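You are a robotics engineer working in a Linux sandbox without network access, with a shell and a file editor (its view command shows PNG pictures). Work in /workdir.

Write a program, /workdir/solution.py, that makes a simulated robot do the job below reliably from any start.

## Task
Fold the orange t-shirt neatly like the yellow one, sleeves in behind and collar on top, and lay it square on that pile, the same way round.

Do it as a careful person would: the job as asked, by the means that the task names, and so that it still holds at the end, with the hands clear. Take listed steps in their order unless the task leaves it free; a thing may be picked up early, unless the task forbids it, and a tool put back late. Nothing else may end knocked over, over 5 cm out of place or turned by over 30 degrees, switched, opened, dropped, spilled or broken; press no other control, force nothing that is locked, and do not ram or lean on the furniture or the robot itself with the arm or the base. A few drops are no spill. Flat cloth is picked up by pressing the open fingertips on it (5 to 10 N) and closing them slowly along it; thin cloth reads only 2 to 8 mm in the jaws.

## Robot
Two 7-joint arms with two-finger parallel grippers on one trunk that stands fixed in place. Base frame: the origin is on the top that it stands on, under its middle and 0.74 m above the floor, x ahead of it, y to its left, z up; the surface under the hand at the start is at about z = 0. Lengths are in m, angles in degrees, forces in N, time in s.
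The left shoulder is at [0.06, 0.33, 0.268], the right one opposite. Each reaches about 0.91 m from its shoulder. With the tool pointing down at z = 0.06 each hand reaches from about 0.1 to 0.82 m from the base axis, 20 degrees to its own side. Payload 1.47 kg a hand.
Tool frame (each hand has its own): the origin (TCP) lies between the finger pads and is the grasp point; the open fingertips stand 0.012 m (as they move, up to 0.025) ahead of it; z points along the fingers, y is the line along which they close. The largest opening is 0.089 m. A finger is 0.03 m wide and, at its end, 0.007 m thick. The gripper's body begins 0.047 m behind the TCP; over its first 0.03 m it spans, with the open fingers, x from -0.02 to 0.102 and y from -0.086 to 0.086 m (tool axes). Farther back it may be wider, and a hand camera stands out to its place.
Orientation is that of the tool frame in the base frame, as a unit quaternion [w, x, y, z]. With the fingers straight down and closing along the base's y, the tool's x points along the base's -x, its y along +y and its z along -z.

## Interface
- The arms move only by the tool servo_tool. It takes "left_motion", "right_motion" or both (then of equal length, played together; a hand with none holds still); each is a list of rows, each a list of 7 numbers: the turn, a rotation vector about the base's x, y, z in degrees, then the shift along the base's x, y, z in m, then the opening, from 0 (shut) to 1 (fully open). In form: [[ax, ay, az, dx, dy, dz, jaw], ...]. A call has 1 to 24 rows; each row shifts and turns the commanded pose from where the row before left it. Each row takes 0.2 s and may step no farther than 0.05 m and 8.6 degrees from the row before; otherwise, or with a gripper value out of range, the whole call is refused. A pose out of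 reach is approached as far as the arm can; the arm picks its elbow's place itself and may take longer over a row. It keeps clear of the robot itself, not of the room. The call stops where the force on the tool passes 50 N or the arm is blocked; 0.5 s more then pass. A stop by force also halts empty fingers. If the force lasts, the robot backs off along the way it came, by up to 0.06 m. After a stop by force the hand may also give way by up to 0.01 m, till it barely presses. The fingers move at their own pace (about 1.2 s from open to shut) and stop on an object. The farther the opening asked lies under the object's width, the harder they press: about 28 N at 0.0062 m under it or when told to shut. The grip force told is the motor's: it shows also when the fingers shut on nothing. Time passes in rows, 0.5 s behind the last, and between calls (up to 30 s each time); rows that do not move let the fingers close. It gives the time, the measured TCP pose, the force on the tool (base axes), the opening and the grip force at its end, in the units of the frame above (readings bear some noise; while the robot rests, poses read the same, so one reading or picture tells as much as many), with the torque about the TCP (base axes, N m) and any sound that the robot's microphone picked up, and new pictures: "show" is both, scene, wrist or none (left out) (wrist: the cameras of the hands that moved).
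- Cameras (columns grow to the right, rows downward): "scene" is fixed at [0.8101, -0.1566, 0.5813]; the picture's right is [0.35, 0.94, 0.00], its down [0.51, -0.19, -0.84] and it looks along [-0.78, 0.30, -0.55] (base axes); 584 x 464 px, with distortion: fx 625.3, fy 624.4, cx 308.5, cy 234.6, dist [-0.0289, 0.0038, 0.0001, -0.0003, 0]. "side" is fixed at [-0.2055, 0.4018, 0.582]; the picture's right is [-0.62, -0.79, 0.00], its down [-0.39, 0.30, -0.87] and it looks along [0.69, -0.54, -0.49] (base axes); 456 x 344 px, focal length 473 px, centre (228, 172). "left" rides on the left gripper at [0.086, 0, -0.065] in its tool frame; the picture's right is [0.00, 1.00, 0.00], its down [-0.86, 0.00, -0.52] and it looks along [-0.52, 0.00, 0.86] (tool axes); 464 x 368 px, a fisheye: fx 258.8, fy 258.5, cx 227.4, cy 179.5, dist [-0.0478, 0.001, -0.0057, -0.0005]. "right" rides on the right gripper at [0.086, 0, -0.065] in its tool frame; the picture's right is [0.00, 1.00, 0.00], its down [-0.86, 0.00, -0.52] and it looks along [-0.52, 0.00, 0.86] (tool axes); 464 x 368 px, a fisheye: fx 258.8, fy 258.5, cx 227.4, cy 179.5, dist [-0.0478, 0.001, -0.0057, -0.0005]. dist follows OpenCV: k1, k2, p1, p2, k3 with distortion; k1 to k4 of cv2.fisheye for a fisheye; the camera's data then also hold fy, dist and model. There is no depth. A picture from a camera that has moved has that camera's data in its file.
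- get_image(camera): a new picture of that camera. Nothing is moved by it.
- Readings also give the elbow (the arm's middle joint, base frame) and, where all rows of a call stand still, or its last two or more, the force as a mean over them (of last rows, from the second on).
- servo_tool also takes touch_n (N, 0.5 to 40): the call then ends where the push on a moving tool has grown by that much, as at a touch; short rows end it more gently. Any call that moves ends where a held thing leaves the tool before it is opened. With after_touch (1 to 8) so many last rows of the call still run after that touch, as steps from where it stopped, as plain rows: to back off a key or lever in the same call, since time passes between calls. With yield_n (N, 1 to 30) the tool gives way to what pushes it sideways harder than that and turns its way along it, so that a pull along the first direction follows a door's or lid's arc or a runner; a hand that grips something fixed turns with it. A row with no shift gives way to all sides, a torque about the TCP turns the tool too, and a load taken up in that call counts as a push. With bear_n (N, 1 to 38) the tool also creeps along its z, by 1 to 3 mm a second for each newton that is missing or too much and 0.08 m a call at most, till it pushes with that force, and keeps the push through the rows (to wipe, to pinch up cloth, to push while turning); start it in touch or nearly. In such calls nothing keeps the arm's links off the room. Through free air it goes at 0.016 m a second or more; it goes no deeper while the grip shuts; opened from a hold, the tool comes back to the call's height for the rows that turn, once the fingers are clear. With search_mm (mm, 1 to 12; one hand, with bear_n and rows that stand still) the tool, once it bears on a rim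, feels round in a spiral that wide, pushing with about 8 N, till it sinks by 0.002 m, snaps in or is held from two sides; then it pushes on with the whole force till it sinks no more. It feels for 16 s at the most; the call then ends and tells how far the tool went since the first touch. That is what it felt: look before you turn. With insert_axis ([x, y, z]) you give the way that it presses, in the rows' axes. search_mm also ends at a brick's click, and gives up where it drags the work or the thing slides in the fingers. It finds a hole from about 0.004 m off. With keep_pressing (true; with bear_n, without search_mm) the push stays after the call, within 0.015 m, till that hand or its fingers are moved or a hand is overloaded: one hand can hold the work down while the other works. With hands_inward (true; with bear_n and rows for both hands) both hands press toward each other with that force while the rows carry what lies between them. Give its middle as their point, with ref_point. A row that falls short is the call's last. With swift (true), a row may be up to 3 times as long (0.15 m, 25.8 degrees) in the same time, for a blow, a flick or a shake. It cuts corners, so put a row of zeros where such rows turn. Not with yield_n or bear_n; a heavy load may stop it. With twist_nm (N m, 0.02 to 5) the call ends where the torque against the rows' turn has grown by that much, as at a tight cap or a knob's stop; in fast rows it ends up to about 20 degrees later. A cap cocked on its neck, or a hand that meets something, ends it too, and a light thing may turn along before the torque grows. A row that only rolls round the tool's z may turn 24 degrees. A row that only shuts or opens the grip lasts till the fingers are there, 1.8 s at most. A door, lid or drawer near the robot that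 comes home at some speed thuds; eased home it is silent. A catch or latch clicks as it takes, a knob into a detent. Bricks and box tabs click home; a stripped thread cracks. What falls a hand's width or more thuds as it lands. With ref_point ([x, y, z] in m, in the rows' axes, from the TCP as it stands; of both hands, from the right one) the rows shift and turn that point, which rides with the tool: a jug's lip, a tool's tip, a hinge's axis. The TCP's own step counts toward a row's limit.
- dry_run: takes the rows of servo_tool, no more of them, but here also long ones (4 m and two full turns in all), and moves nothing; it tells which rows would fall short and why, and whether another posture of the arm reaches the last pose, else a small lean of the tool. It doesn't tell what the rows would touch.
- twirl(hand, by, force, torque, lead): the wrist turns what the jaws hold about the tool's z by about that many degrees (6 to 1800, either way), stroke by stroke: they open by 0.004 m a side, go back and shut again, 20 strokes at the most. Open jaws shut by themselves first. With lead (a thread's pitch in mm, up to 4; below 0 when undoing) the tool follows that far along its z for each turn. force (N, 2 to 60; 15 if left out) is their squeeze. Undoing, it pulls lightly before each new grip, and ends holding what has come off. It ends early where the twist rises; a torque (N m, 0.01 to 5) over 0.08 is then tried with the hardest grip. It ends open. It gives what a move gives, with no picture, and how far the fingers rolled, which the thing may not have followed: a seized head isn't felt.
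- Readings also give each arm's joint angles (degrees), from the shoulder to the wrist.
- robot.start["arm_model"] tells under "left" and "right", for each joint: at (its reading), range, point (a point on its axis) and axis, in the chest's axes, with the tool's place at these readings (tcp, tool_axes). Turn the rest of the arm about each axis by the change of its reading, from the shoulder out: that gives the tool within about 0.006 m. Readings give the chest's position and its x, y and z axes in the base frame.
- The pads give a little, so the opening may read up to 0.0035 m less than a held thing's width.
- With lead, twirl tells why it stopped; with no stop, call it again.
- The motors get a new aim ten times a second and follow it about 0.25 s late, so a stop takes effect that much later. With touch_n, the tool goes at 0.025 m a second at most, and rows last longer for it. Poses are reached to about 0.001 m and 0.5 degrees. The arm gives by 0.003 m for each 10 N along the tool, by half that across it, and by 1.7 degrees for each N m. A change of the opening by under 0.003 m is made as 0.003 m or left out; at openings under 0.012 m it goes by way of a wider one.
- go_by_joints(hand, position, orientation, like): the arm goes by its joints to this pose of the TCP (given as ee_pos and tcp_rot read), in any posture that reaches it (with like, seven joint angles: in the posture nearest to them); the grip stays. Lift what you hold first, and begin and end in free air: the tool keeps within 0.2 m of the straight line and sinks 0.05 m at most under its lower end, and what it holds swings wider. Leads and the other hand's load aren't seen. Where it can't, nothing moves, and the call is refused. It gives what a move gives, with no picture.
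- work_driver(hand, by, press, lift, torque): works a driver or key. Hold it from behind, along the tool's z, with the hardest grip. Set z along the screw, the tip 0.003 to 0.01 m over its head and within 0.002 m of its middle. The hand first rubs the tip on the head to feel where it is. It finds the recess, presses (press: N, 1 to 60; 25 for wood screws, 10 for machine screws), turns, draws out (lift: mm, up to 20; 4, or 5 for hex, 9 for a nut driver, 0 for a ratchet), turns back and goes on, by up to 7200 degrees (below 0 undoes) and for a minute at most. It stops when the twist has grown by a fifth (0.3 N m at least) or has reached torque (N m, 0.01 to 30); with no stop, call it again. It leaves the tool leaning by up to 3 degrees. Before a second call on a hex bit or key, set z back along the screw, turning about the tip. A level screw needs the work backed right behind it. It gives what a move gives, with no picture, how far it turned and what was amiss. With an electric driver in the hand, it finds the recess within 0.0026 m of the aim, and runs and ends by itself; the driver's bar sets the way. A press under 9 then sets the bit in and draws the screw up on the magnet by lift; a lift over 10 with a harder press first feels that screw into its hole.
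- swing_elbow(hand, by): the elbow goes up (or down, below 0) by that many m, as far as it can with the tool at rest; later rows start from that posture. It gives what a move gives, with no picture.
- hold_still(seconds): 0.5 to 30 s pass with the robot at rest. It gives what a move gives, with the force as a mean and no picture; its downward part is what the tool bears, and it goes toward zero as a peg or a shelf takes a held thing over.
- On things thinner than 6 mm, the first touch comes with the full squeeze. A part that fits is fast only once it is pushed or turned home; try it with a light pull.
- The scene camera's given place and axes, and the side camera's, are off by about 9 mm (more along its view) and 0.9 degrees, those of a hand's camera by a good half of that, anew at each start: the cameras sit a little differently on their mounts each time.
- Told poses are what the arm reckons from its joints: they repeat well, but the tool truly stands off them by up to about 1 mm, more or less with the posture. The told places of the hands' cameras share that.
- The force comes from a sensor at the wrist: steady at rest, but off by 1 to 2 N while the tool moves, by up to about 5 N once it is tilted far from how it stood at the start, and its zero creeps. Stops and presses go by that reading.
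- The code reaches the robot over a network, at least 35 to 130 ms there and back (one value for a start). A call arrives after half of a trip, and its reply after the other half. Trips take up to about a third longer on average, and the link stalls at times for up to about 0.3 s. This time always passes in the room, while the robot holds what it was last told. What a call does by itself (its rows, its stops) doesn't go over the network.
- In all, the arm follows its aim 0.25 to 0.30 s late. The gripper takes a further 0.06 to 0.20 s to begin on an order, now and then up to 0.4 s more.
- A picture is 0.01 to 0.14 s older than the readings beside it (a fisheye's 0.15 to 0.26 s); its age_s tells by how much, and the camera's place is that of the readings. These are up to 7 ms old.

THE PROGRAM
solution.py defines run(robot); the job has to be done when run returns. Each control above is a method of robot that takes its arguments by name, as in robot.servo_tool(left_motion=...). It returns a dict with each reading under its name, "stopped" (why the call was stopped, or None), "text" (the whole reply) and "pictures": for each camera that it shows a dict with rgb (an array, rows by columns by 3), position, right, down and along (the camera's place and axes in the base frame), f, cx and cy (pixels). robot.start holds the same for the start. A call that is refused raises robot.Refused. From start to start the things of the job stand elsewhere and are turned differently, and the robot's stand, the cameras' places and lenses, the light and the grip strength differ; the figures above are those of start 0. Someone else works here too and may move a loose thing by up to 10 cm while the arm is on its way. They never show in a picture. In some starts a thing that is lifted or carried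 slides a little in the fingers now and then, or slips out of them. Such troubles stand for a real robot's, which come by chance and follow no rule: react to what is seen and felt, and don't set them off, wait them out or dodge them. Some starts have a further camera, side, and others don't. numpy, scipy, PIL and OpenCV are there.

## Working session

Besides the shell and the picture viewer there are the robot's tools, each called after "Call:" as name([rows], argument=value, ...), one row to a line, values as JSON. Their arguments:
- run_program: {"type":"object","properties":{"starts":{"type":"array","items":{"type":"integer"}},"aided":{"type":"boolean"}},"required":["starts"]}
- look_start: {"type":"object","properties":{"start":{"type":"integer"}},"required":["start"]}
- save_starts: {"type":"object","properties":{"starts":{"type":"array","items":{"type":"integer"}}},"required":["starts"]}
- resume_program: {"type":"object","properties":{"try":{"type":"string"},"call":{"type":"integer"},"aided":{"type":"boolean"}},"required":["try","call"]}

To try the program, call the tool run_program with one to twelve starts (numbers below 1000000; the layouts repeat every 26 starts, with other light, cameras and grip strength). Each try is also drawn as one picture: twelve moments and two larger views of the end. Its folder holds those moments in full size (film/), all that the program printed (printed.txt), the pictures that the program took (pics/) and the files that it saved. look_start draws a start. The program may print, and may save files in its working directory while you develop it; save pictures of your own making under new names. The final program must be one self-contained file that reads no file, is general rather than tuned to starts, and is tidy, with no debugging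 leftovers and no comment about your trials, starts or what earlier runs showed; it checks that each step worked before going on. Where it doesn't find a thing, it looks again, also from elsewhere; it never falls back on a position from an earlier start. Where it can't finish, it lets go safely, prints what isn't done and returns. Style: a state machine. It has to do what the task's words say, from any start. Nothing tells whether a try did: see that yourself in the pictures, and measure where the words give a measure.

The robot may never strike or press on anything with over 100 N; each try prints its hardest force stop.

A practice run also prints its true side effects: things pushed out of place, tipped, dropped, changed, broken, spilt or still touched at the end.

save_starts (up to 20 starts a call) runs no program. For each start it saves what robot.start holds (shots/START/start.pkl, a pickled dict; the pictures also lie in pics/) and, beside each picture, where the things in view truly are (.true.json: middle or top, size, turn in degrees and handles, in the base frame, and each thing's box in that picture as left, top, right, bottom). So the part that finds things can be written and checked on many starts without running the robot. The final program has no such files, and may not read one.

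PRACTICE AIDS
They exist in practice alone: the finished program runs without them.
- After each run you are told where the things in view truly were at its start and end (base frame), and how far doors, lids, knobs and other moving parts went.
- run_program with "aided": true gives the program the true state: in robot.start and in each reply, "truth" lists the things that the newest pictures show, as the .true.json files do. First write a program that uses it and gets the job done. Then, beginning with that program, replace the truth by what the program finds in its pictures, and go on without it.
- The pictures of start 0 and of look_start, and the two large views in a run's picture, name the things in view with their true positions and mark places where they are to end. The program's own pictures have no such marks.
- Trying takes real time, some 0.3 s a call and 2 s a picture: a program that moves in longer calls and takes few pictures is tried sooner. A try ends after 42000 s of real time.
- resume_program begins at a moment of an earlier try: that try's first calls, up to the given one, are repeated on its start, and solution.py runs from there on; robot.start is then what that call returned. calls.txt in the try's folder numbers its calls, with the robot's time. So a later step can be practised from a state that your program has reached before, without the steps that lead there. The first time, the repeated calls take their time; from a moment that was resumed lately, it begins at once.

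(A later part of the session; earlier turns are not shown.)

```bash
cd /workdir; cat src/1_geometry.py src/2_model.py
```

```text
"""Spread the crumpled orange t-shirt, fold it like the yellow one and lay it on that pile.

A pose of a hand is [x, y, z, yaw, tilt_x, tilt_y]: the fingers point down, turned by yaw (at 0 the
camera is toward -x), and then swing toward the tilt vector by its length. A frame on the table is
[x, y, direction]; places in it are given across (to the left) and along. Metres and degrees.
"""
import itertools

import cv2
import numpy as np
from scipy import ndimage, optimize
from scipy.spatial.transform import Rotation


class Setback(Exception):
    """A step did not work; the job goes on from a fresh look."""


# ------------------------------------------------------------------------------------ geometry

def norm(v):
    return np.linalg.norm(v, axis=-1)


def unit(v):
    return v / (norm(v)[..., None] + 1e-12)


def heading(angle):
    return np.stack([np.cos(np.radians(angle)), np.sin(np.radians(angle))], -1)


def bearing(v):
    return np.degrees(np.arctan2(v[..., 1], v[..., 0]))


def wrap(angle, middle=0.0):
    return (angle - middle + 180) % 360 - 180 + middle


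def between(a, b, count):
    return np.linspace(np.asarray(a, float), np.asarray(b, float), count)


def on_table(frame, across, along):
    frame = np.asarray(frame, float)
    return (frame[..., :2] + np.asarray(across)[..., None] * heading(frame[..., 2] + 90)
            + np.asarray(along)[..., None] * heading(frame[..., 2]))


def in_frame(frame, xy):
    frame = np.asarray(frame, float)
    offset = xy - frame[..., :2]
    return (offset * heading(frame[..., 2] + 90)).sum(-1), (offset * heading(frame[..., 2])).sum(-1)


class Grid:
    """A raster over a part of the table, x down its rows and y along its columns."""

    def __init__(self, low, high, cell):
        self.low, self.cell = np.asarray(low, float), cell
        self.xy = np.stack(np.meshgrid(*(np.arange(a, b, cell) for a, b in zip(low, high)), indexing="ij"), -1)

    def read(self, field, xy):
        index = np.moveaxis((np.asarray(xy) - self.low) / self.cell, -1, 0)
        return ndimage.map_coordinates(field, index.reshape(2, -1), order=1, mode="nearest").reshape(index.shape[1:])

    def distance(self, mask):
        """Distance to the mask, below zero inside it."""
        outside, inside = (cv2.distanceTransform(m.astype(np.uint8), cv2.DIST_L2, cv2.DIST_MASK_PRECISE)
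                           for m in (~mask, mask))
        return np.clip(np.where(mask, 0.5 - inside, outside - 0.5) * self.cell, -1, 1)

    def grown(self, mask, by):
        return self.distance(mask) < by

    def opened(self, mask, by):
        return self.grown(self.grown(mask, -by), by) & mask


# ----------------------------------------------------------------------------- model of the arms

HANDS = ("left", "right")
SHOULDERS = np.array([[0.06, 0.33, 0.268], [0.06, -0.33, 0.268]])
UPPER_ARM, FOREARM, HAND_LENGTH, WRIST_OFFSET = 0.298, 0.351, 0.247, 0.076
EASY_REACH = 0.615
WRIST_RANGE = ((-5.0, 343.0), (17.0, 365.0))  # of the yaw, counted from the hand's bearing at its shoulder
MOST_TWIST = 20.0
MOST_PITCH = 25.0
HAND_BALLS = np.array([  # x, y, z in the tool frame, and radius
    [0, 0, 0.002, 0.023], [0, 0.03, -0.05, 0.03], [0, -0.03, -0.05, 0.03],
    [0, 0.02, -0.11, 0.04], [0, -0.02, -0.11, 0.04], [-0.042, 0, -0.11, 0.028],
    [0.088, 0, -0.068, 0.025], [0.055, 0, -0.11, 0.02], [0, 0, -0.17, 0.045], [0, 0, -0.24, 0.052]])
ARM_RADII = np.array([0.08, 0.075, 0.085, 0.09, 0.075])  # wrist, forearm twice, elbow, upper arm
RADII = np.r_[HAND_BALLS[:, 3], ARM_RADII]
POST_BALLS = np.array([[0, 0, 0.03, 0.06]] + [[-0.01, 0, z, 0.035] for z in np.arange(0.1, 0.75, 0.06)])
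COLUMN_BALLS = np.array([[[*s[:2], z, r] for z, r in ((0.04, 0.055), (0.12, 0.055), (0.2, 0.06), (0.28, 0.085))]
                         for s in SHOULDERS])
FINGERS_DOWN = Rotation.from_rotvec([0, np.pi, 0])
BLOCKED = 100.0


def attitude(poses):
    poses = np.atleast_2d(poses)
    lean = Rotation.from_rotvec(np.c_[poses[:, 5], -poses[:, 4], np.zeros(len(poses))], degrees=True)
    return lean * Rotation.from_rotvec(np.outer(poses[:, 3], [0, 0, 1]), degrees=True) * FINGERS_DOWN


def wrist_yaw(hand, xy, yaw):
    """The same yaw, counted so that it lies in the range of the wrist."""
    return wrap(yaw, bearing(xy - SHOULDERS[hand, :2]) + np.mean(WRIST_RANGE[hand]))


def stance(hand, xy, z, yaw, tilt=0.0, level=0.0):
    """Poses at these places, leant and twisted no more than the arm needs to get there.

    At level 1 the hand leans only about its closing line, so that both fingertips meet the table.
    """
    xy = np.atleast_2d(xy)
    out = xy - SHOULDERS[hand, :2]
    radius, radial, rise = norm(out), unit(out), z - SHOULDERS[hand, 2]
    low, high = WRIST_RANGE[hand]
    turn = yaw - bearing(out)
    yaw = yaw + np.clip(np.clip(turn, low + 12, high - 12) - turn, -MOST_TWIST, MOST_TWIST)

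    lever, skew = np.hypot(HAND_LENGTH, WRIST_OFFSET), np.arctan2(WRIST_OFFSET, HAND_LENGTH)
    span = np.hypot(radius, rise)
    stretch = (span ** 2 + lever ** 2 - EASY_REACH ** 2) / (2 * span * lever)
    least = np.degrees(np.arctan2(rise, radius) + np.arcsin(np.clip(stretch, -1, 1)) - skew)
    most = np.degrees(np.arcsin(np.clip((radius - 0.17) / lever, -1, 1)) - skew)
    tilt = tilt + np.zeros_like(xy)
    given = (tilt * radial).sum(-1)
    more = np.maximum(np.minimum(given, most), least) - given

    ahead = heading(yaw)
    share = (ahead * radial).sum(-1)
    pitch = np.clip((tilt * ahead).sum(-1) + more * share / np.maximum(share ** 2, 0.2), -MOST_PITCH, MOST_PITCH)
    level = np.reshape(level, (-1, 1))
    tilt = (1 - level) * (tilt + more[:, None] * radial) + level * pitch[:, None] * ahead
    return np.c_[xy, z + np.zeros(len(xy)), yaw, tilt]


def pair_stance(pairs, turns, level=0.0):
    """Poses of both hands for rows of [x, y, z, bearing from the right hand to the left, half their distance].

    The jaws close across the line between the hands; turns gives each hand's yaw from it in half turns.
    """
    pairs = np.atleast_2d(pairs)
    line = heading(pairs[:, 3])
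    inward = np.interp(pairs[:, 4:], (0.075, 0.14), (11, 0)) * line
    return np.stack([stance(hand, pairs[:, :2] + side * pairs[:, 4:] * line, pairs[:, 2],
                            pairs[:, 3] + 180 * turns[hand], -side * inward, level)
                     for hand, side in enumerate((1, -1))], 1)


def pair_at(left, right, z):
    return np.stack([*np.moveaxis((left + right) / 2, -1, 0), np.full(left.shape[:-1], z),
                     wrap(bearing(left - right), 90), norm(left - right) / 2], -1)


def arm_balls(hand, poses):
    """Middles of the balls that cover the hand and the arm, and the distance from shoulder to wrist."""
    axes = attitude(poses).as_matrix()
    shoulder, along = SHOULDERS[hand], axes[:, :, 2]
    flange = poses[:, :3] - HAND_LENGTH * along
    back = unit((shoulder - poses[:, :3]) * [1, 1, 0])
    wrist = flange + WRIST_OFFSET * unit(back - along * (back * along).sum(-1, keepdims=True))
    span, way = norm(wrist - shoulder), unit(wrist - shoulder)
    foot = np.clip((span ** 2 + UPPER_ARM ** 2 - FOREARM ** 2) / (2 * span), -UPPER_ARM, UPPER_ARM)
    elbow = (shoulder + foot[:, None] * way
             + np.sqrt(UPPER_ARM ** 2 - foot ** 2)[:, None] * unit([0, 0, 1] - way * way[:, 2:]))
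    arm = np.stack([wrist, (2 * wrist + elbow) / 3, (wrist + 2 * elbow) / 3, elbow, (elbow + shoulder) / 2], 1)
    grip = poses[:, None, :3] + HAND_BALLS[:, :3] @ axes.transpose(0, 2, 1)
    return np.concatenate([grip, arm], 1).astype(np.float32), span


def ball_gap(middles, radii, others, other_radii):
    squares = ((middles ** 2).sum(-1)[..., :, None] + (others ** 2).sum(-1)[..., None, :]
               - 2 * middles @ np.swapaxes(others, -1, -2))
    return (np.sqrt(np.maximum(squares, 0)) - radii[:, None] - other_radii).min((-1, -2))


def tightness(gap, ample):
    """0 with ample room, 1 where the room ends, BLOCKED and more beyond that."""
    return np.clip(1 - gap / ample, 0, 10) ** 2 + BLOCKED * (gap < 0) * (1 - np.maximum(gap / ample, -2))


def arm_strain(room, hand, poses):
    """How awkward these poses are for one arm, and its balls."""
    balls, span = arm_balls(hand, poses)
    low, high = WRIST_RANGE[hand]
    turn = poses[:, 3] - bearing(poses[:, :2] - SHOULDERS[hand, :2])
    fixed = np.r_[POST_BALLS, COLUMN_BALLS[1 - hand]]
    column, count = COLUMN_BALLS[hand], len(HAND_BALLS)
    strain = (tightness(UPPER_ARM + FOREARM - 0.008 - span, 0.03)
              + tightness(np.minimum(turn - low, high - turn), 30)
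              + tightness(ball_gap(balls, RADII, fixed[:, :3], fixed[:, 3]) - 0.005, 0.04)
              + tightness(ball_gap(balls[:, :count], RADII[:count], column[:, :3], column[:, 3]) - 0.005, 0.04)
              + tightness(room.tall_gap(balls, RADII) - 0.005, 0.05)
              + tightness(room.low_gap(balls[:, 1:], RADII[1:]), 0.01)
              + (norm(poses[:, 4:]) / np.interp(poses[:, 2], (0.04, 0.3), (30, 60))) ** 2)
    return strain, balls


def strain(room, poses):
    """How awkward these poses (rows by hands by 6) are for both arms together."""
    (left, left_balls), (right, right_balls) = (arm_strain(room, hand, poses[:, hand]) for hand in (0, 1))
    return left + right + tightness(ball_gap(left_balls, RADII, right_balls, RADII), 0.04)


def eased(room, leg, count, hands=(0, 1), level=0.0, fixed=0):
    """Twist and lean the hands along a leg so that the arms have more room; give it and its worst strain.

    The leg passes through count evenly spaced knots, of which the first fixed ones stay as they are.
    """
    blend = np.maximum(1 - abs(np.linspace(0, count - 1, len(leg))[:, None] - np.arange(count)), 0)[:, fixed:]
    level = np.broadcast_to(level, len(leg))[:, None, None]
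    free = np.isin((0, 1), hands)[:, None]

    def varied(changes):
        legs = np.repeat(leg[None], len(changes), 0)
        legs[..., 3:] += np.einsum("nk,skhc->snhc", blend, changes * free)
        ahead = heading(legs[..., 3])
        pitch = np.clip((legs[..., 4:] * ahead).sum(-1, keepdims=True), -MOST_PITCH, MOST_PITCH)
        legs[..., 4:] += level * free * (pitch * ahead - legs[..., 4:])
        return legs

    def costs(changes):
        legs = varied(changes)[:, np.unique(np.linspace(0, len(leg) - 1, 3 * count - 2).round().astype(int))]
        worst = strain(room, legs.reshape(-1, 2, 6)).reshape(len(legs), -1)
        return worst.max(1) + worst.mean(1) + ((changes * free / [30, 60, 60]) ** 2).sum((2, 3)).mean(1)

    random = np.random.default_rng(0)
    best = np.zeros((count - fixed, 2, 3))
    if costs(best[None])[0] > 2:
        middle, spread = best, np.full_like(best, 18.0)
        for _ in range(14):
            tries = np.r_[[best], np.clip(middle + spread * random.standard_normal((160, *best.shape)), -45, 45)]
            elite = tries[np.argsort(costs(tries))[:16]]
            best, middle, spread = elite[0], elite.mean(0), 0.6 * elite.std(0) + 0.4 * spread
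    result = varied(best[None])[0]
    return result, strain(room, result).max()
```

```bash
cd /workdir; cat src/3_arms.py src/4_sight.py
```

```text
# ------------------------------------------------------------------------------- moving the arms

TIP = 0.025  # from the tool's origin to the ends of the fingers
FULL_OPENING = 0.089
EMPTY = 0.0009  # jaws that read less hold nothing


class Arms:
    """Both arms. A leg is an array of poses, rows by hands by 6; a path is a list of legs."""

    def __init__(self, robot):
        self.robot = robot
        self.poses = None
        self.read(robot.start)
        self.jaws = np.minimum(self.widths / FULL_OPENING, 1.0)

    def read(self, reply):
        poses = []
        for hand, name in enumerate(HANDS):
            place = np.array(reply[name + "_ee_pos"], float)
            turned = Rotation.from_quat(np.roll(reply[name + "_tcp_rot"], -1))
            along = turned.apply([0, 0, 1])
            tilt = unit(along[:2]) * np.degrees(np.arctan2(norm(along[:2]), -along[2]))
            yaw = bearing((attitude([0, 0, 0, 0, *tilt]).inv() * turned).apply([1, 0, 0])[0] * [1, -1, 1])
            yaw = wrist_yaw(hand, place[:2], yaw) if self.poses is None else wrap(yaw, self.poses[hand, 3])
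            poses.append([*place, yaw, *tilt])
        self.poses = np.array(poses)
        self.widths = np.array([reply[name + "_grip_width"] for name in HANDS])
        self.elbows = np.array([reply[name + "_elbow"] for name in HANDS])
        self.reading = reply  #DEV

    def leg(self, hand, poses):
        """A leg for one hand, with the other at rest."""
        leg = np.repeat(self.poses[None], len(poses), 0)
        leg[:, hand] = poses
        return leg

    def steps(self, path, stride, turn):
        """The path cut into even steps, beginning where the hands are."""
        cut = [self.poses]
        for leg in path:
            leg = np.concatenate([[cut[-1]], leg])
            change = np.diff(leg, axis=0)
            effort = np.maximum(norm(change[..., :3]) / stride, (abs(change[..., 3]) + norm(change[..., 4:])) / turn)
            done = np.r_[0, np.cumsum(effort.max(1) + 1e-9)]
            marks = np.linspace(0, done[-1], int(done[-1]) + 2)[1:]
            cut.extend(np.stack([np.interp(marks, done, c) for c in leg.reshape(-1, 12).T], 1).reshape(-1, 2, 6))
        return np.array(cut)

    @staticmethod
    def motions(hands, poses, jaws):
        motions = {}
        for hand in hands:
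            turned = attitude(poses[:, hand])
            motions[HANDS[hand] + "_motion"] = np.c_[(turned[1:] * turned[:-1].inv()).as_rotvec(degrees=True),
                                                     np.diff(poses[:, hand, :3], axis=0), jaws[:, hand]].tolist()
        return motions

    def send(self, hands, poses, jaws, **options):
        """Play the rows; tell why they stopped, or None."""
        for first in range(0, len(jaws), 24):
            rows = slice(first, first + 24)
            reply = self.robot.servo_tool(**self.motions(hands, poses[first:first + 25], jaws[rows]), **options)
            self.jaws[list(hands)] = jaws[rows][-1, list(hands)]
            self.poses = poses[first:first + 25][len(jaws[rows]) // 2 if reply["stopped"] else -1]
            self.read(reply)
            log_move(self, hands, poses[first:first + 25][-1], options)  #DEV
            if reply["stopped"]:
                return reply["stopped"]
        return None

    def move(self, path, jaw=None, hands=None, stride=0.045, **options):
        poses = self.steps(path, stride, 24 if options.get("swift") else 8)
        if hands is None:
            hands = [hand for hand in (0, 1) if np.ptp(poses[:, hand] * [1, 1, 1, .002, .002, .002], 0).max() > 0.002]
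        if not len(hands):
            return None
        jaws = np.tile(self.jaws if jaw is None else np.broadcast_to(jaw, 2), (len(poses) - 1, 1))
        return self.send(hands, poses, jaws, **options)

    def follow(self, path, **options):
        """Move, and make sure that the hands got to the end."""
        stopped = self.move(path, **options)
        if stopped or norm(self.poses[:, :3] - path[-1][-1, :, :3]).max() > 0.02:
            raise Setback(stopped or "a hand fell short")

    def grip(self, hands, openings, **options):
        return self.send(hands, np.repeat(self.poses[None], len(openings) + 1, 0),
                         np.repeat(np.array(openings, float)[:, None], 2, 1), **options)

    def in_reach(self, path):
        """Ask the robot whether it could follow the path."""
        for stride in (0.12, 0.2, 0.35, 1.0):
            poses = self.steps(path, stride, stride * 250)
            if len(poses) <= 25:
                break
        poses = poses[:25]
        hands = [hand for hand in (0, 1) if np.ptp(poses[:, hand], 0).max() > 0] or [0]
        try:
            reply = self.robot.dry_run(**self.motions(hands, poses, np.full((len(poses) - 1, 2), 0.4)))
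        except self.robot.Refused:
            return True
        log("dry", reply["text"]) if "fall short" in reply["text"] else None  #DEV
        return "fall short" not in reply["text"]

    @staticmethod
    def swing(start, end, height):
        """A path that lifts the hands, swings them round their shoulders and lowers them."""
        moving = [hand for hand in (0, 1) if abs(start[hand] - end[hand]).max() > 1e-6]
        legs = [np.repeat(poses[None], count, 0) for poses, count in ((start, 5), (start, 15), (end, 5))]
        for hand in moving:
            a, b = start[hand], end[hand]
            outs = np.array([a[:2], b[:2]]) - SHOULDERS[hand, :2]
            round_way = SHOULDERS[hand, :2] + between(*norm(outs), 15)[:, None] * heading(between(*bearing(outs), 15))
            rest = between(a[2:], b[2:], 15)
            over = stance(hand, round_way, np.maximum(rest[:, 0], height), rest[:, 1], rest[:, 2:])
            for leg, poses in zip(legs, (between(a, over[0], 5), over, between(over[-1], b, 5))):
                leg[:, hand] = poses
        return [leg for leg in legs if np.ptp(leg, 0).max() > 1e-3]

    def route(self, room, end):
        """The least awkward way for the empty hands to these poses, or None."""
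        start = self.poses
        ways = [[start, end], [start, np.array([end[0], start[1]]), end], [start, np.array([start[0], end[1]]), end]]
        for hand in (0, 1):
            aside = parking(room, hand)
            one, two = start.copy(), end.copy()
            one[hand] = two[hand] = aside[0]
            ways += [[start, one, two, end]]
        best, least = None, BLOCKED
        for way, height in itertools.product(ways, (0.16, 0.36)):
            path = [leg for a, b in zip(way, way[1:]) for leg in self.swing(a, b, height)]
            if not path:
                return [end[None]]
            poses = np.concatenate(path)
            cost = strain(room, poses)
            freed = np.argmax(cost < BLOCKED) if cost[0] < 3 * BLOCKED else 0
            cost = cost[freed:].max() + 0.15 * len(path) + BLOCKED * (freed > 8)
            if cost < least:
                best, least = path, cost
        return best

    def travel(self, room, end, jaw=None):
        path = self.route(room, end)
        if path is None:
            raise Setback("no free way for the hands")
        rounded = [part for leg in path for part in (leg, leg[-1:])]
        hands = [hand for hand in (0, 1) if abs(end[hand] - self.poses[hand]).max() > 1e-6]
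        self.follow(rounded, jaw=jaw, hands=hands, stride=0.1, swift=True)
        for hand in hands:
            if self.elbows[hand, 2] < min(arm_balls(hand, end[hand][None])[0][0, -2, 2] - 0.1, 0.45):
                self.read(self.robot.swing_elbow(hand=HANDS[hand], by=0.2))
                log("elbow up", hand, self.elbows[hand], self.reading["stopped"])  #DEV


def parking(room, hand):
    """Poses that keep a hand out of the way, the easiest first."""
    side = 1 - 2 * hand
    angles = side * np.array([35.0, 55.0, 15.0, 75.0])
    poses = stance(hand, SHOULDERS[hand, :2] + 0.3 * heading(angles), 0.4, angles + 180)
    cost = arm_strain(room, hand, poses)[0] + 0.01 * np.arange(len(poses))
    return poses[np.argsort(cost)]


# ---------------------------------------------------------------------------------------- seeing

EYE_HEIGHT = 0.58
EYE_PITCH = 17.0  # at this lean the part of the picture that the fingers leave free looks straight down
EYE_PLACE = np.array([0.086, 0.0, -0.065])
FINGER_OUTLINE = np.array([[0.2, 0.11], [0.56, 0.11], [0.9, 0.6], [0.9, 0.9], [0.0, 0.9], [0.0, 0.55], [0.22, 0.55]])


def eye_pose(hand, xy, turn=180.0, height=EYE_HEIGHT):
    """The pose that holds the hand's camera over a point, or as near to it as the arm allows."""
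    out = xy - SHOULDERS[hand, :2]
    yaw = bearing(out) + turn
    pose = np.array([0, 0, 0, yaw, *(-EYE_PITCH * heading(yaw))])
    eye = SHOULDERS[hand, :2] + unit(out) * np.clip(norm(out), 0.36, 0.64)
    place = np.r_[eye, height] - attitude(pose).apply(EYE_PLACE)[0]
    return stance(hand, place[:2], place[2], yaw, pose[4:])[0]


class View:
    """A picture from a hand's camera, with its colours taken relative to the table's."""

    def __init__(self, picture, trim=(0.0, 0.0, 0.0)):
        self.picture = picture
        self.eye = np.array(picture["position"], float)
        self.told_axes = np.array([picture[name] for name in ("right", "down", "along")], float)
        self.axes = Rotation.from_rotvec(trim).as_matrix() @ self.told_axes

        rgb = np.log(cv2.GaussianBlur(picture["rgb"].astype(np.float32), (0, 0), 0.7) + 8)
        rows, columns = np.indices(rgb.shape[:2])
        radius = np.hypot(columns - picture["cx"], rows - picture["cy"]) / picture["f"]
        clear = (radius < 0.95).astype(np.uint8)
        for side in (1, -1):
            corners = FINGER_OUTLINE * [side, 1] * picture["f"] + [picture["cx"], picture["cy"]]
            cv2.fillPoly(clear, [corners.astype(np.int32)], 0)
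        colour = rgb[..., :2] - rgb[..., 1:]
        warmth = colour.sum(-1)
        low, high = np.percentile(warmth[(clear > 0) & (radius < 0.7)], (8, 30))
        table = np.median(colour[(clear > 0) & (warmth >= low) & (warmth <= high)], 0)
        self.layers = np.dstack([colour - table, clear]).astype(np.float32)

    def pixels(self, points):
        x, y, z = np.moveaxis((points - self.eye) @ self.axes.T, -1, 0)
        off_axis = np.hypot(x, y) + 1e-9
        angle = np.minimum(np.arctan2(off_axis, z), 1.5)
        scale = angle * np.polyval([*self.picture["dist"][3::-1], 1], angle ** 2) / off_axis
        return (self.picture["cx"] + self.picture["f"] * x * scale, self.picture["cy"] + self.picture["fy"] * y * scale)

    def from_above(self, grid, z):
        """What the picture shows of the cells of a level plane."""
        columns, rows = self.pixels(np.dstack([grid.xy, np.full(grid.xy.shape[:2], z)]))
        return Colours(*np.moveaxis(cv2.remap(self.layers, columns.astype(np.float32), rows.astype(np.float32),
                                              cv2.INTER_LINEAR), -1, 0))


class Colours:
    """Masks from the logarithms of red over green and of green over blue, which are 0 on the table."""

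    def __init__(self, red, green, clear):
        warmth = red + green
        self.seen = clear > 0.99
        self.table = self.seen & (abs(warmth) < 0.2) & (abs(red) < 0.17) & (abs(green) < 0.12)
        self.orange = self.seen & (warmth > 0.85) & (red > 0.4 * warmth) & (red < 0.68 * warmth)
        self.yellow = self.seen & (warmth > 0.62) & (red > 0.17 * warmth) & (red < 0.35 * warmth)
        self.green = self.seen & (green > 0.25) & (red < 0.3 * green - 0.02)
        self.warm = self.seen & (warmth > 0.58) & (red > 0.36 * warmth)


def largest(mask, weights=None):
    labels, count = ndimage.label(mask)
    if not count:
        return mask
    sizes = ndimage.sum(mask if weights is None else weights, labels, range(1, count + 1))
    return (labels == 1 + np.argmax(sizes)) & (sizes.max() > 0)


def shirt_mask(grid, colours, allowed):
    """The cells of the orange shirt, its print included."""
    core = grid.opened(colours.orange & allowed, 0.004)
    cloth = grid.grown(grid.grown(core | (colours.green & allowed), 0.003), -0.002)
    cloth = ndimage.binary_fill_holes(largest(cloth, core))
    rim = grid.grown(cloth, 0.006) & (colours.warm | colours.green)
    return grid.opened(ndimage.binary_fill_holes(grid.grown(cloth, -0.003) | rim), 0.003)


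class Room:
    """A map of the table: where it is free, where tall things stand, where the shirt and the pile lie."""

    TALL, LOW = 0.3, 0.05  # what is not table, shirt or pile is taken to be this tall; the pile this low
    grid = Grid((-0.1, -0.9), (0.95, 0.9), 0.005)

    def __init__(self, views=()):
        grid = self.grid
        self.tall = self.low = self.floor = np.ones(grid.xy.shape[:2], np.float32)
        self.shirt = self.pile = self.allowed = np.zeros(grid.xy.shape[:2], bool)
        if not views:
            return
        level = [view.from_above(grid, 0.0) for view in views]
        raised = [view.from_above(grid, 0.02) for view in views]
        free = grid.opened(np.any([c.table for c in level], 0), 0.008)
        free = largest(free)
        top = np.zeros(free.shape, np.uint8)
        if free.any():
            cv2.fillConvexPoly(top, cv2.convexHull(np.argwhere(free)[:, ::-1].astype(np.int32)), 1)
        inner = grid.grown(top > 0, -0.01) & ~grid.grown(free, -0.01)

        def agreed(masks):
            return inner & (np.sum(masks, 0) >= np.maximum(0.45 * np.sum([c.seen for c in raised], 0), 1))

        robot = np.min([norm(grid.xy - place) for place in (*SHOULDERS[:, :2], (0, 0))], 0) - 0.065
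        self.shirt = ndimage.binary_fill_holes(largest(grid.opened(
            agreed([c.orange | c.green for c in raised]), 0.008), agreed([c.orange for c in raised])))
        self.pile = ndimage.binary_fill_holes(largest(grid.opened(agreed([c.yellow for c in raised]), 0.008)))
        near_pile = grid.grown(self.pile, 0.045) & ~free & ~self.shirt
        near_shirt = grid.grown(self.shirt, 0.025) & ~near_pile
        other = grid.opened(~(free | near_pile | near_shirt | self.shirt), 0.007) | (robot < 0)
        tall = other & (robot > 0.07) & (grid.xy[..., 0] > 0.1)
        self.tall = grid.distance(grid.opened(tall, 0.007))
        self.low = grid.distance(self.pile | grid.opened(near_pile, 0.007))
        self.floor = np.minimum(grid.distance(other), self.low)
        self.allowed = grid.grown(top > 0, 0.01) & ~grid.grown(other, -0.01)

    def gap(self, field, height, balls, radii):
        aside = np.maximum(self.grid.read(field, balls[..., :2]), 0)
        return (np.hypot(aside, np.maximum(balls[..., 2] - height, 0)) - radii).min(-1)

    def tall_gap(self, balls, radii):
        return self.gap(self.tall, self.TALL, balls, radii)

    def low_gap(self, balls, radii):
        return np.minimum(self.gap(self.low, self.LOW, balls, radii), (balls[..., 2] - radii).min(-1) - 0.008)

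    def middle(self, mask):
        return self.grid.xy[mask].mean(0)
```

```bash
cd /workdir; cat src/5_shirt.py src/6_plan.py src/0_dev.py
```

```text
# ------------------------------------------------------------------------ the shape of the shirt

# The flat shirt, across and along from the middle of its hem. Only the half to the left is listed.
BODY_HALF, BODY_LENGTH = 0.152, 0.42
EDGES = {"hem": [(0, 0), (BODY_HALF, 0)],
         "side": [(BODY_HALF, 0), (BODY_HALF, 0.22)],
         "shoulder": [(0.14, 0.372), (0.061, 0.403)],
         "neck": [(0.061, 0.403), (0.05, BODY_LENGTH), (0.03, 0.409), (0, 0.405)]}
BODY = [(BODY_HALF, 0), (BODY_HALF, 0.366), (0.061, 0.403), (0.05, BODY_LENGTH), (0.03, 0.409)]
SLEEVE = [(BODY_HALF, 0.2), (0.255, 0.2), (0.255, 0.33), (BODY_HALF, 0.38)]  # wherever it may droop to


def outline():
    """Points along the edges that a flat shirt shows, with their outward normals and names."""
    points, normals, names = [], [], []
    for (name, corners), side in itertools.product(EDGES.items(), (1, -1)):
        for a, b in zip(np.array(corners), np.array(corners[1:])):
            count = int(round(norm(b - a) / 0.011))
            points += [(a + (b - a) * (k + 0.5) / count) * [side, 1] for k in range(count)]
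            normals += [unit(b - a)[::-1] * [side, -1]] * count
            names += [name + "+-"[side < 0]] * count
    return np.array(points), np.array(normals), np.array(names)


class Pattern:
    grid = Grid((-0.4, -0.2), (0.4, 0.6), 0.004)
    points, normals, names = outline()

    def __init__(self):
        self.body = self.grid.distance(self.filled([BODY + [(-a, b) for a, b in BODY[::-1]]]))
        self.sleeves = self.grid.distance(self.filled([SLEEVE, [(-a, b) for a, b in SLEEVE]]))
        self.whole = np.minimum(self.body, self.sleeves)
        self.area = (self.body < 0).sum() * self.grid.cell ** 2

    def filled(self, polygons):
        image = np.zeros(self.grid.xy.shape[:2], np.uint8)
        for corners in polygons:
            cells = np.round((np.array(corners) - self.grid.low) / self.grid.cell)
            cv2.fillPoly(image, [cells[:, ::-1].astype(np.int32)], 1)
        return image > 0


PATTERN = Pattern()


class Outline:
    """The shirt as seen from above."""

    def __init__(self, grid, mask, green):
        self.grid, self.mask = grid, mask
        self.cells = grid.xy[mask]
        self.middle = self.cells.mean(0)
        self.area = len(self.cells) * grid.cell ** 2
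        self.print_cells = grid.xy[mask & grid.opened(green, 0.003)]
        self.shows_print = len(self.print_cells) * grid.cell ** 2 > 4e-4
        self.depth = grid.distance(mask)
        self.slope = unit(np.stack(np.gradient(cv2.GaussianBlur(self.depth, (0, 0), 0.004 / grid.cell)), -1))
        self.rim = self.cells[self.depth[mask] > -grid.cell]

    def matches(self, frames, slack):
        """For each frame and each point of the pattern's edges, how well the outline follows it."""
        frames = np.atleast_2d(frames)[:, None]
        xy = on_table(frames, *PATTERN.points.T)
        normals = on_table(frames * [0, 0, 1], *PATTERN.normals.T)
        facing = sum(self.grid.read(self.slope[..., k], xy) * normals[..., k] for k in (0, 1))
        return np.exp(-(self.grid.read(self.depth, xy) / slack) ** 2) * np.clip(facing, 0, 1) ** 4

    def outside(self, frames):
        """For each frame, the share of the cloth that lies off the pattern."""
        cells = self.cells[::len(self.cells) // 211 + 1]
        places = np.stack(in_frame(np.atleast_2d(frames)[:, None], cells), -1)
        return np.clip(PATTERN.grid.read(PATTERN.whole, places) / 0.015, 0, 1).mean(-1)

    def score(self, frames, slack):
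        return self.matches(frames, slack).mean(-1) - 1.5 * self.outside(frames)

    def refit(self, frame, score):
        scale = np.array([0.01, 0.01, 3.0])
        found = optimize.minimize(lambda step: -score(frame + step * scale), np.zeros(3), method="Nelder-Mead",
                                  options={"initial_simplex": np.r_[np.zeros((1, 3)), np.eye(3)], "xatol": 0.03})
        return frame + found.x * scale, -found.fun

    def fit(self):
        """The frame in which the pattern best covers the outline."""
        shifts = np.mgrid[-0.06:0.061:0.015, -0.06:0.061:0.015].reshape(2, -1).T
        rough = []
        for direction in range(0, 360, 6):
            frames = np.c_[self.middle + shifts - 0.215 * heading(direction), np.full(len(shifts), direction)]
            scores = self.score(frames, 0.018)
            rough.append((scores.max(), *frames[np.argmax(scores)]))
        rough = np.array(rough)
        peaks = rough[(rough[:, 0] >= np.roll(rough[:, 0], 1)) & (rough[:, 0] >= np.roll(rough[:, 0], -1))]
        fits = [self.refit(peak[1:], lambda frame: self.score(frame, 0.012)[0])
                for peak in peaks[np.argsort(-peaks[:, 0])[:4]]]
        fits.sort(key=lambda fit: -fit[1])
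        return Fit(self, *fits[0], fits[0][1] - (fits[1][1] if len(fits) > 1 else 0))

    def tip(self, direction, cells=None):
        """The farthest point of the outline in a direction."""
        cells = self.rim if cells is None else cells
        far = cells @ unit(np.asarray(direction))
        return cells[far > far.max() - 0.003].mean(0)

    def inside(self, xy, depth, within=0.03):
        """The nearest place to xy that lies so deep in the cloth."""
        for wanted in (depth, 0.6 * depth, 0):
            cells = self.cells[self.depth[self.mask] <= -wanted]
            if len(cells) and (norm(cells - xy).min() < within + wanted or not wanted):
                return cells[np.argmin(norm(cells - xy))]

    def corners(self):
        """The tips that stand out from the outline."""
        hull = cv2.approxPolyDP(cv2.convexHull(self.rim.astype(np.float32)), 0.012, True)
        return hull[:, 0].astype(float)


class Fit:
    """The pattern laid over an outline, and how well its parts agree."""

    def __init__(self, shape, frame, score, lead):
        self.frame, self.score, self.lead = frame, score, lead
        matches = shape.matches(frame, 0.012)[0]
        self.parts = {name: matches[PATTERN.names == name].mean() for name in set(PATTERN.names)}
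        places = np.stack(in_frame(frame, shape.cells), -1)
        body = PATTERN.grid.read(PATTERN.body, places)
        self.cover = (body < 0).sum() * shape.grid.cell ** 2 / PATTERN.area
        self.outside = shape.outside(frame)[0]
        sleeve = (body > 0.006) & (PATTERN.grid.read(PATTERN.sleeves, places) < 0)
        self.sleeves = [(sleeve & (side * places[:, 0] > 0)).sum() * shape.grid.cell ** 2 for side in (1, -1)]


# -------------------------------------------------------------------------------------- planning

PINCH_Z, LAY_Z = 0.03, 0.04
CORNER_HALF = 0.076  # half the distance of the hands on the corners of the folded shirt
TURNS = list(itertools.product((1, 0, -1), (0, 1, 2)))
CLOSE_TURNS = list(itertools.product((1, -1), (0, 2)))  # hands side by side need their cameras outward
# Ways to hang the shirt: two grips on the pattern, the way the hands go as they lay it, how far it
# hangs down, and the doubt that it will then lie flat enough to be folded.
HANGS = {"shoulders": (((0.125, 0.355), (-0.125, 0.355)), (0, 1), 0.36, 0.0),
         "hem": (((0.13, 0.016), (-0.13, 0.016)), (0, -1), 0.41, BLOCKED),
         "side+": (((0.135, 0.02), (0.135, 0.35)), (1, 0), 0.36, BLOCKED),
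         "side-": (((-0.135, 0.02), (-0.135, 0.35)), (-1, 0), 0.36, BLOCKED)}
HANG_COST = {"shoulders": 3.0, "hem": 3.0, "side+": 6.0, "side-": 6.0}
BODY_RIM = np.array([(side * a, b) for side in (1, -1) for a, b in
                     [(0.05, 0.41), (0.13, 0.375), *itertools.product((0.05, BODY_HALF), np.arange(0, 0.36, 0.06))]])
SLEEVE_RIM = np.array([(0.2, 0.24), (0.21, 0.29), (0.19, 0.35), (-0.2, 0.24), (-0.21, 0.29), (-0.19, 0.35)])


def mirrored(points, face=-1):
    return tuple((face * across, along) for across, along in points)


def pair_cost(room, pairs, turns, level=0.0):
    """The strain of each pair pose; hopeless ones are not worked out."""
    poses = pair_stance(pairs, turns, level)
    hopeful = abs(np.atleast_2d(pairs)[:, 3] - 90) < 140
    for hand, (low, high) in enumerate(WRIST_RANGE):
        out = poses[:, hand, :2] - SHOULDERS[hand, :2]
        turn = poses[:, hand, 3] - bearing(out)
        hopeful &= (turn > low) & (turn < high) & (norm(out) < 0.9)
    cost = np.full(len(poses), 9 * BLOCKED)
    for rows in np.array_split(np.flatnonzero(hopeful), len(poses) // 2000 + 1):
        if len(rows):
            cost[rows] = strain(room, poses[rows])
    return cost


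def pair_on(frames, grips, z):
    return pair_at(on_table(frames, *grips[0]), on_table(frames, *grips[1]), z)


def laying(end, way, drop):
    """The pair poses at which the hands begin to lay down what hangs from them."""
    return end + np.c_[-drop * np.atleast_2d(way), np.tile([drop, 0, 0], (len(np.atleast_2d(end)), 1))]


class Pile:
    """The pile of folded shirts. Its frame runs from the middle of the folded edge to the collar."""

    def __init__(self, frame, width, length, top):
        self.frame, self.width, self.length, self.top = np.asarray(frame, float), width, length, top
        self.middle = on_table(self.frame, 0, length / 2)

    def landing(self, left_side, half=CORNER_HALF):
        """Pair poses at the beginning and the end of laying the folded shirt on the pile."""
        end = pair_on(self.frame, ((left_side * half, 0.016), (-left_side * half, 0.016)), self.top + 0.045)
        return laying(end, -heading(self.frame[2]), self.length - 0.015)[0], end


class Planner:
    """Where to lay the shirt so that it can be folded there, and by which grips to get it there."""

    def __init__(self, room, pile):
        self.room, self.pile = room, pile
        middles = np.mgrid[0.2:0.7:0.025, -0.45:0.46:0.025, 0:360:15].reshape(3, -1).T
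        frames = np.c_[middles[:, :2] - 0.21 * heading(middles[:, 2]), middles[:, 2]]
        cramped = self.cramped(frames)
        keep = np.argsort(cramped + 8 * norm(middles[:, :2] - (0.35, 0)))[:2500]
        keep = keep[cramped[keep] < BLOCKED]
        self.frames, self.foot = frames[keep], cramped[keep]
        self.pick, self.lay = {}, {}
        for (name, (grips, way, drop, _)), order, turns in itertools.product(HANGS.items(), (1, -1), TURNS):
            end = pair_on(self.frames, grips[::order], LAY_Z)
            start = laying(end, on_table(self.frames * [0, 0, 1], *way), drop)
            hold = (name, grips[::order], turns)
            self.pick[hold] = pair_cost(room, end, turns, 1.0)
            self.lay[hold] = self.foot + np.max([pair_cost(room, pairs, turns)
                                                 for pairs in (start, (start + 2 * end) / 3, end)], 0)
        self.landings = {(side, turns): eased(room, pair_stance(between(*pile.landing(side), 7), turns), 2)[1]
                         for side in (1, -1) for turns in CLOSE_TURNS
                         if abs(pile.landing(side)[1][3] - 90) < 140}
        self.fold = self.fold_cost(self.frames)

        # What remains to be done from each place, face down (1) or face up (-1), if it must be hung again
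        self.again = {face: np.full(len(self.frames), 9 * BLOCKED) for face in (1, -1)}
        for _ in range(3):
            onward = {hold: self.choices(hold).min(initial=9 * BLOCKED) for hold in self.pick}
            self.again = {face: np.min([cost + onward[self.as_if_face_down(hold, face)]
                                        for hold, cost in self.pick.items()], 0) for face in (1, -1)}

    @staticmethod
    def as_if_face_down(hold, face):
        """The same hold on the other side of the pattern if the shirt lies face up; it is its own inverse."""
        name, grips, turns = hold
        if face > 0:
            return hold
        return {"side+": "side-", "side-": "side+"}.get(name, name), mirrored(grips), turns

    def choices(self, hold):
        """The cost of all that follows for each place where a held shirt may be laid, face down and face up."""
        down = self.lay[hold] + np.minimum(self.fold + HANGS[hold[0]][3], self.again[1])
        up = self.lay[self.as_if_face_down(hold, -1)] + self.again[-1]
        return HANG_COST[hold[0]] + np.array([down, up])

    def cramped(self, frames):
        body, sleeves = (self.room.grid.read(self.room.floor, on_table(frames[:, None], *rim.T))
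                         for rim in (BODY_RIM, SLEEVE_RIM))
        return tightness(body.min(1) + 0.012, 0.05) * 2 + tightness(sleeves.min(1) + 0.05, 0.075) * 2

    def fold_cost(self, frames):
        frames = np.atleast_2d(frames)
        half = self.pile.width / 2
        single = np.max([self.one_hand_cost(frames, side * across, side * (2 * half - across), along)
                         for side in (1, -1) for across, along in ((0.14, 0.02), (0.195, 0.29))], 0)
        halving, moving = [], []
        for side, turns in itertools.product((1, -1), CLOSE_TURNS):
            def cost(along, z, level):
                grips = ((side * CORNER_HALF, along), (-side * CORNER_HALF, along))
                return pair_cost(self.room, pair_on(frames, grips, z), turns, level)
            halving.append(np.maximum(cost(0.015, PINCH_Z, 1), cost(0.38, 0.05, 0)))
            moving.append(cost(0.2, PINCH_Z, 1) + self.landings.get((-side, turns), 5 * BLOCKED))
        return single + np.min(halving, 0) + np.min(moving, 0)

    def one_hand_cost(self, frames, pick, put, along):
        costs = []
        for hand, flip in itertools.product((0, 1), (0, 180)):
            start, end = on_table(frames, pick, along), on_table(frames, put, along)
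            yaw = wrist_yaw(hand, (start + end) / 2, frames[:, 2] + flip)
            costs.append(np.maximum(arm_strain(self.room, hand, stance(hand, start, PINCH_Z, yaw, level=1))[0],
                                    arm_strain(self.room, hand, stance(hand, end, LAY_Z, yaw))[0]))
        return np.min(costs, 0)


def log(*a):
    with open("log.txt", "a") as f, np.printoptions(precision=3, suppress=True, linewidth=250):
        print(*[round(float(x), 3) if isinstance(x, (float, np.floating)) else x for x in a], file=f)


def log_move(arms, hands, aim, options):
    r = arms.reading
    log("  mv t=%.0f" % r["time_s"], r["stopped"] or "", *options, *[
        "| %s %s f%s w%.1f e%s j%s%s" % (HANDS[h][0], np.r_[arms.poses[h, :3] * 1000, arms.poses[h, 3:]].round().astype(int).tolist(),
                               np.round(r[HANDS[h] + "_contact_force"]).astype(int).tolist(), arms.widths[h] * 1000,
                               (arms.elbows[h] * 100).round().astype(int).tolist(), np.round(r[HANDS[h] + "_joint angles"]).astype(int).tolist(),
                               " SHORT %.0f" % (1000 * norm(aim[h, :3] - arms.poses[h, :3])) if norm(aim[h, :3] - arms.poses[h, :3]) > 0.01 else "")
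        for h in hands])


def rgb_above(view, grid, z):
    c, r = view.pixels(np.dstack([grid.xy, np.full(grid.xy.shape[:2], z)]))
    return cv2.remap(np.ascontiguousarray(view.picture["rgb"][..., ::-1]), c.astype(np.float32), r.astype(np.float32), cv2.INTER_CUBIC)


def room_image(room):
    im = np.full((*room.tall.shape, 3), 225, np.uint8)
    im[room.floor < 0] = 170
    im[room.tall < 0] = (110, 60, 60)
    im[room.low < 0] = (200, 255, 255)
    im[room.pile] = (0, 220, 220)
    im[room.shirt] = (0, 120, 255)
    return im


def shape_image(view, shape, fit=None, marks=(), z=0.008, truth=None):
    g = shape.grid
    im = rgb_above(view, g, z)
    s = 1.0
    P = lambda p: (int(round((p[1] - g.low[1]) / g.cell)), int(round((p[0] - g.low[0]) / g.cell)))
    for p in shape.rim[::3]:
        im[P(p)[::-1]] = (255, 255, 255)
    if fit is not None:
        for p, m in zip(on_table(fit.frame, *PATTERN.points.T), shape.matches(fit.frame, 0.012)[0]):
            cv2.circle(im, P(p), 1, (0, 255, 0) if m > 0.5 else (255, 0, 0), -1)
        cv2.putText(im, "%.2f %.2f c%.2f o%.2f s%.0f,%.0f" % (fit.score, fit.lead, fit.cover, fit.outside, fit.sleeves[0] * 1e4, fit.sleeves[1] * 1e4), (3, im.shape[0] - 6), 0, 0.5, (255, 255, 255), 1)
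    for p in marks:
        cv2.circle(im, P(p), 4, (255, 0, 255), 2)
    if truth:
        for k, p in enumerate(truth["own_corners"] + [truth["neck"]]):
            cv2.putText(im, "HhSsN"[k], (P(p)[0] - 4, P(p)[1] + 4), 0, 0.42, (255, 255, 0), 1)
    return im
```

```bash
cd /workdir; ls old runs tools view | head -120; cat old/explib.py; cat old/e2.py
```

```text
old:
base.py
e2.py
exp.py
explib.py
view.py

runs:
003_start0
004_start0
004_start23
004_start24
005_start0
005_start1
005_start10
005_start11
005_start2
005_start3
005_start4
005_start5
005_start6
005_start7
005_start8
005_start9
006_start12
006_start13
006_start14
006_start15
006_start16
006_start17
006_start18
006_start19
006_start20
006_start21
006_start22
007_start0
007_start16
007_start2
007_start23
007_start3
007_start4
007_start7
007_start8
007_start9
008_start4
009_start4
010_start4
011_start4
012_start4
013_start4
014_start4
015_start0

tools:
build.py
crop.py
layouts.py
lib.py
pics.py
sheet.py
show.sh

view:
a.png
b.png
c.png
d.png
e.png
layouts.png

import os
PILES = {0:(.396,-.349),1:(.289,.188),2:(.285,-.428),3:(.29,-.279),4:(.183,-.533),5:(.203,.021),6:(.257,-.198),7:(.384,.343),8:(.354,-.469),9:(.396,-.289),10:(.26,-.164),11:(.234,-.035),12:(.261,-.163),13:(.371,.132),14:(.378,-.201),15:(.387,-.095),16:(.327,.442),17:(.245,-.146),18:(.367,.118),19:(.405,-.253),20:(.374,-.183),21:(.29,.432),22:(.284,.33),23:(.293,-.345),24:(.376,-.259),25:(.279,-.258)}
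SH = {"left": np.array([0.06, 0.33]), "right": np.array([0.06, -0.33])}


def layout(robot):
    c = [t["centre"][:2] for t in robot.start["truth"] if "yellow" in t["name"]][0]
    return min(PILES, key=lambda k: np.hypot(*(np.array(PILES[k]) - c)))


def tell(r):
    t = shirt_truth(r)
    if t: log("   TRUE", t["own_corners"], t["neck"], t["lies_open"], t["top_z"])
    return t


def ang(v):
    return np.degrees(np.arctan2(v[1], v[0]))


def rel(h, p, yaw):
    return (yaw - ang(np.asarray(p)[:2] - SH[h])) % 360


def glide(g, goals, step=0.048, **kw):
    """goals: hand -> (pos, yaw, pitch, jaw); the yaw goes the way round that the wrist allows."""
    n, plan = 1, {}
    for h, (p, yaw, pitch, jaw) in goals.items():
        p = np.array(p, float)
        y0, p0, _ = (g.rot[h] * DOWN.inv()).as_euler("ZYX", degrees=True)
        a0, a1 = ang(g.pos[h][:2] - SH[h]), ang(p[:2] - SH[h])
        off = -12 if h == "left" else 12
        y0 = a0 + off + (y0 - a0 - off) % 360
        y1 = a1 + off + (yaw - a1 - off) % 360
        n = max(n, int(np.ceil(np.linalg.norm(p - g.pos[h]) / step)), int(np.ceil((abs(y1 - y0) + abs(pitch - p0)) / (24 if kw.get("swift") else 8.2))))
        plan[h] = (p, y0, y1, p0, pitch, jaw)
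    return g.play({h: [(g.pos[h] + (p - g.pos[h]) * k / n, tool_rot(y0 + (y1 - y0) * k / n, p0 + (p1 - p0) * k / n), j) for k in range(1, n + 1)] for h, (p, y0, y1, p0, p1, j) in plan.items()}, **kw)


def look(g, name):
    glide(g, {h: ([0.36, s * 0.2, 0.36], ang(np.array([0.36, s * 0.2]) - SH[h]) + rel(h, g.pos[h], (g.rot[h] * DOWN.inv()).as_euler("ZYX", degrees=True)[0]), 0, 1) for h, s in zip(HANDS, (1.3, -1.3))}, swift=True, step=0.1)
    r = glide(g, {"left": ([0.24, 0.14, 0.45], 180, 22, 1), "right": ([0.24, -0.14, 0.45], 180, 22, 1)}, show="wrist", swift=True, step=0.1)
    t = tell(r)
    save_map(name + "l.png", r["pictures"]["left"], 0.005, r.get("truth"))
    save_map(name + "r.png", r["pictures"]["right"], 0.005, r.get("truth"))
    return t


def pinch(g, spots, w=0.4):
    glide(g, {h: ([*(p + 0.06 * unit(p - spots["left" if h == "right" else "right"][0])), 0.2], y, 0, w) for h, (p, y) in spots.items()}, swift=True, step=0.1)
    glide(g, {h: ([*p, 0.08], y, 0, w) for h, (p, y) in spots.items()})
    glide(g, {h: ([*p, 0.029], y, 0, w) for h, (p, y) in spots.items()})
    g.play({h: [(g.pos[h], g.rot[h], j) for j in (w, w * .5, 0)] for h in spots}, bear_n=7, show="wrist")


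def spread(g, P, Q, along, yc, sign, length, name, guess=0.0, w=0.4, zend=0.04):
    """sign(P is left) gives the way of travel along x."""
    swap = (P[1] + 0.3 * (0.0)) < Q[1]
    L, R = (Q, P) if swap else (P, Q)
    sgn = sign * (-1 if swap else 1)
    u = ang(L - R)
    best = None
    for fl in (0, 180):
        for fr in (0, 180):
            yl, yr = 180 + fl + 90 * along, fr + 90 * along
            rs = [rel("left", L, u + yl) + 10, rel("right", R, u + yr) - 10]
            e = [rs[0] + (90 - u) - (ang(np.array([0.35, yc + 0.13]) - SH["left"]) - ang(L - SH["left"])), rs[1] + (90 - u) - (ang(np.array([0.35, yc - 0.13]) - SH["right"]) - ang(R - SH["right"]))]
            m = min(min(x, 360 - x) for x in rs + e)
            sc = min(m, 50) - (0 if along else (fl > 0) * 12 + (fr > 0) * 12 + 100 * (fl > 0 and fr > 0))
            if best is None or sc > best[0]: best = (sc, yl, yr)
    _, yl, yr = best
    log("spread", name, L, R, u, best, sgn)
    pinch(g, {"left": (L, u + yl), "right": (R, u + yr)}, w)
    d = np.linalg.norm(L - R) / 2
    x0 = 0.56 if sgn < 0 else 0.17
    x1 = x0 + sgn * 0.43
    z = length + 0.06
    m = (L + R) / 2
    def both(x, z, d, j=0, **kw):
        return glide(g, {"left": ([x, yc + d, z], 90 + yl, 0, j), "right": ([x, yc - d, z], 90 + yr, 0, j)}, **kw)
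    glide(g, {"left": ([*L, 0.2], u + yl, 0, 0), "right": ([*R, 0.2], u + yr, 0, 0)})
    d = max(d, guess / 2)
    xm = min(max(x0, 0.22), 0.5)
    both(xm, z, d)
    r = both(xm, z, d + 0.08, touch_n=4, step=0.005, show="scene")
    tell(r)
    d = (g.pos["left"][1] - g.pos["right"][1]) / 2 - 0.003
    both(x0, length + 0.02, d)
    tell(both(x1, zend, d, show="scene"))
    both(x1 + sgn * 0.005, zend, d, 0.35)
    both(x1 + sgn * 0.03, 0.09, d, 0.35)
    return look(g, name)



def park(g, h):
    s = 1 if h == "left" else -1
    glide(g, {h: ([0.3, s * 0.42, 0.36], 180, 0, 0.4)}, swift=True, step=0.1)


def look1(g, name, c, h="left", z=0.45):
    o = "right" if h == "left" else "left"
    for k in HANDS:
        if g.pos[k][2] < 0.2:
            glide(g, {k: ([*g.pos[k][:2], 0.25], (g.rot[k] * DOWN.inv()).as_euler("ZYX", degrees=True)[0], 0, 0.4)}, swift=True, step=0.1)
    park(g, o)
    d = unit(np.array(c) - SH[h])
    r = glide(g, {h: ([*(np.array(c) - 0.07 * d), z], ang(d) + 180, 18, 1)}, show="wrist", swift=True, step=0.1)
    t = tell(r)
    save_map(name + ".png", r["pictures"][h], 0.008)
    return t


def frame(t):
    H1, H2 = [np.array(p[:2]) for p in t["own_corners"][:2]]
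    O = (H1 + H2) / 2
    u = unit(np.array(t["neck"][:2]) - O)
    v = np.array([-u[1], u[0]])
    if v[1] < 0: v = -v
    return O, u, v


def arc(g, plan, top, zend=0.036, n=14, w=0.35, on=0.02):
    """plan: hand -> (target xy, yaw)."""
    paths = {}
    for h, (q, yaw) in plan.items():
        p = g.pos[h].copy()
        paths[h] = [(np.array([*(p[:2] + (q - p[:2]) * (1 - np.cos(a)) / 2), p[2] + (zend - p[2]) * a / np.pi + top * np.sin(a)]), g.rot[h], 0) for a in np.linspace(0, np.pi, n + 1)[1:]]
        paths[h] += [(paths[h][-1][0], g.rot[h], j) for j in (0, w)]
        d = unit(q - p[:2])
        paths[h] += [(paths[h][-1][0] + np.array([*(d * on * k / 3), 0.02 * k]), g.rot[h], w) for k in (1, 2, 3)]
    return g.play(paths, show="wrist")


def pinch1(g, h, p, yaw, w=0.4, z=0.029):
    o = "right" if h == "left" else "left"
    park(g, o)
    glide(g, {h: ([*p, 0.14], yaw, 0, w)}, swift=True, step=0.1)
    glide(g, {h: ([*p, z], yaw, 0, w)})
    g.play({h: [(g.pos[h], g.rot[h], j) for j in (w, w * .5, 0)]}, bear_n=7, show="wrist")

def blob(g, h, z=0.015):
    img, ok = top_down(g.r["pictures"][h], z)
    f = cv2.GaussianBlur(img.astype(np.float32), (0, 0), 0.8)
    m = ((f[..., 0] > 1.05 * f[..., 2] + 5) & ok & (np.abs(GY) < 0.24) & (GX > 0.09) & (GX < 0.59)).astype(np.uint8)
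    m = cv2.morphologyEx(m, cv2.MORPH_OPEN, np.ones((3, 3)))
    n, l, st, c = cv2.connectedComponentsWithStats(m)
    k = 1 + np.argmax(st[1:, 4])
    return np.c_[GX[l == k], GY[l == k]]

def pinch2(g, L, R, yl, yr, w=0.4, pitch=-8, z=0.031):
    d = unit(L - R)
    glide(g, {"left": ([*(L + .06 * d), 0.2], yl, pitch, w), "right": ([*(R - .06 * d), 0.2], yr, pitch, w)}, swift=True, step=0.1)
    for zz in (0.08, z):
        glide(g, {"left": ([*L, zz], yl, pitch, w), "right": ([*R, zz], yr, pitch, w)})
    g.play({h: [(g.pos[h], g.rot[h], j) for j in (w, w * .5, 0)] for h in HANDS}, bear_n=7, show="wrist")

def rows(g, h, keys):
    out, p0, r0 = [], g.pos[h], g.rot[h]
    for p, yaw, pitch in keys:
        r = tool_rot(yaw, pitch)
        out.append([float(x) for x in [*(r * r0.inv()).as_rotvec(degrees=True), *(np.array(p) - p0), 0.4]])
        p0, r0 = np.array(p), r
    return out


def run(robot):
    g = Rig(robot)
    def dry(L, R=None):
        t = time.time()
        a = {"left_motion": rows(g, "left", L)}
        if R: a["right_motion"] = rows(g, "right", R)
        r = robot.dry_run(**a)
        print(round(time.time() - t, 1), {k: v for k, v in r.items() if k != "truth"})
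    dry([((.35, .15, .2), 90, 0), ((.35, .15, .04), 180, 0)])
    dry([((.35, .15, .2), 90, 0), ((.75, -.15, .04), 180, 0)])
    dry([((.35, .15, .2), 90, 0), ((.35, .15, .2), 180, 0), ((.35, .15, .2), 270, 0), ((.35, .15, .2), 340, 0)])
    dry([((.35, .15, .2), 90, 0), ((.35, .03, .2), 180, 0)], [((.35, -.15, .2), 90, 0), ((.35, -.03, .2), 180, 0)])
    dry([((.35, .15, .2), 90, 0), ((.08, .0, .05), 90, 0)])
```

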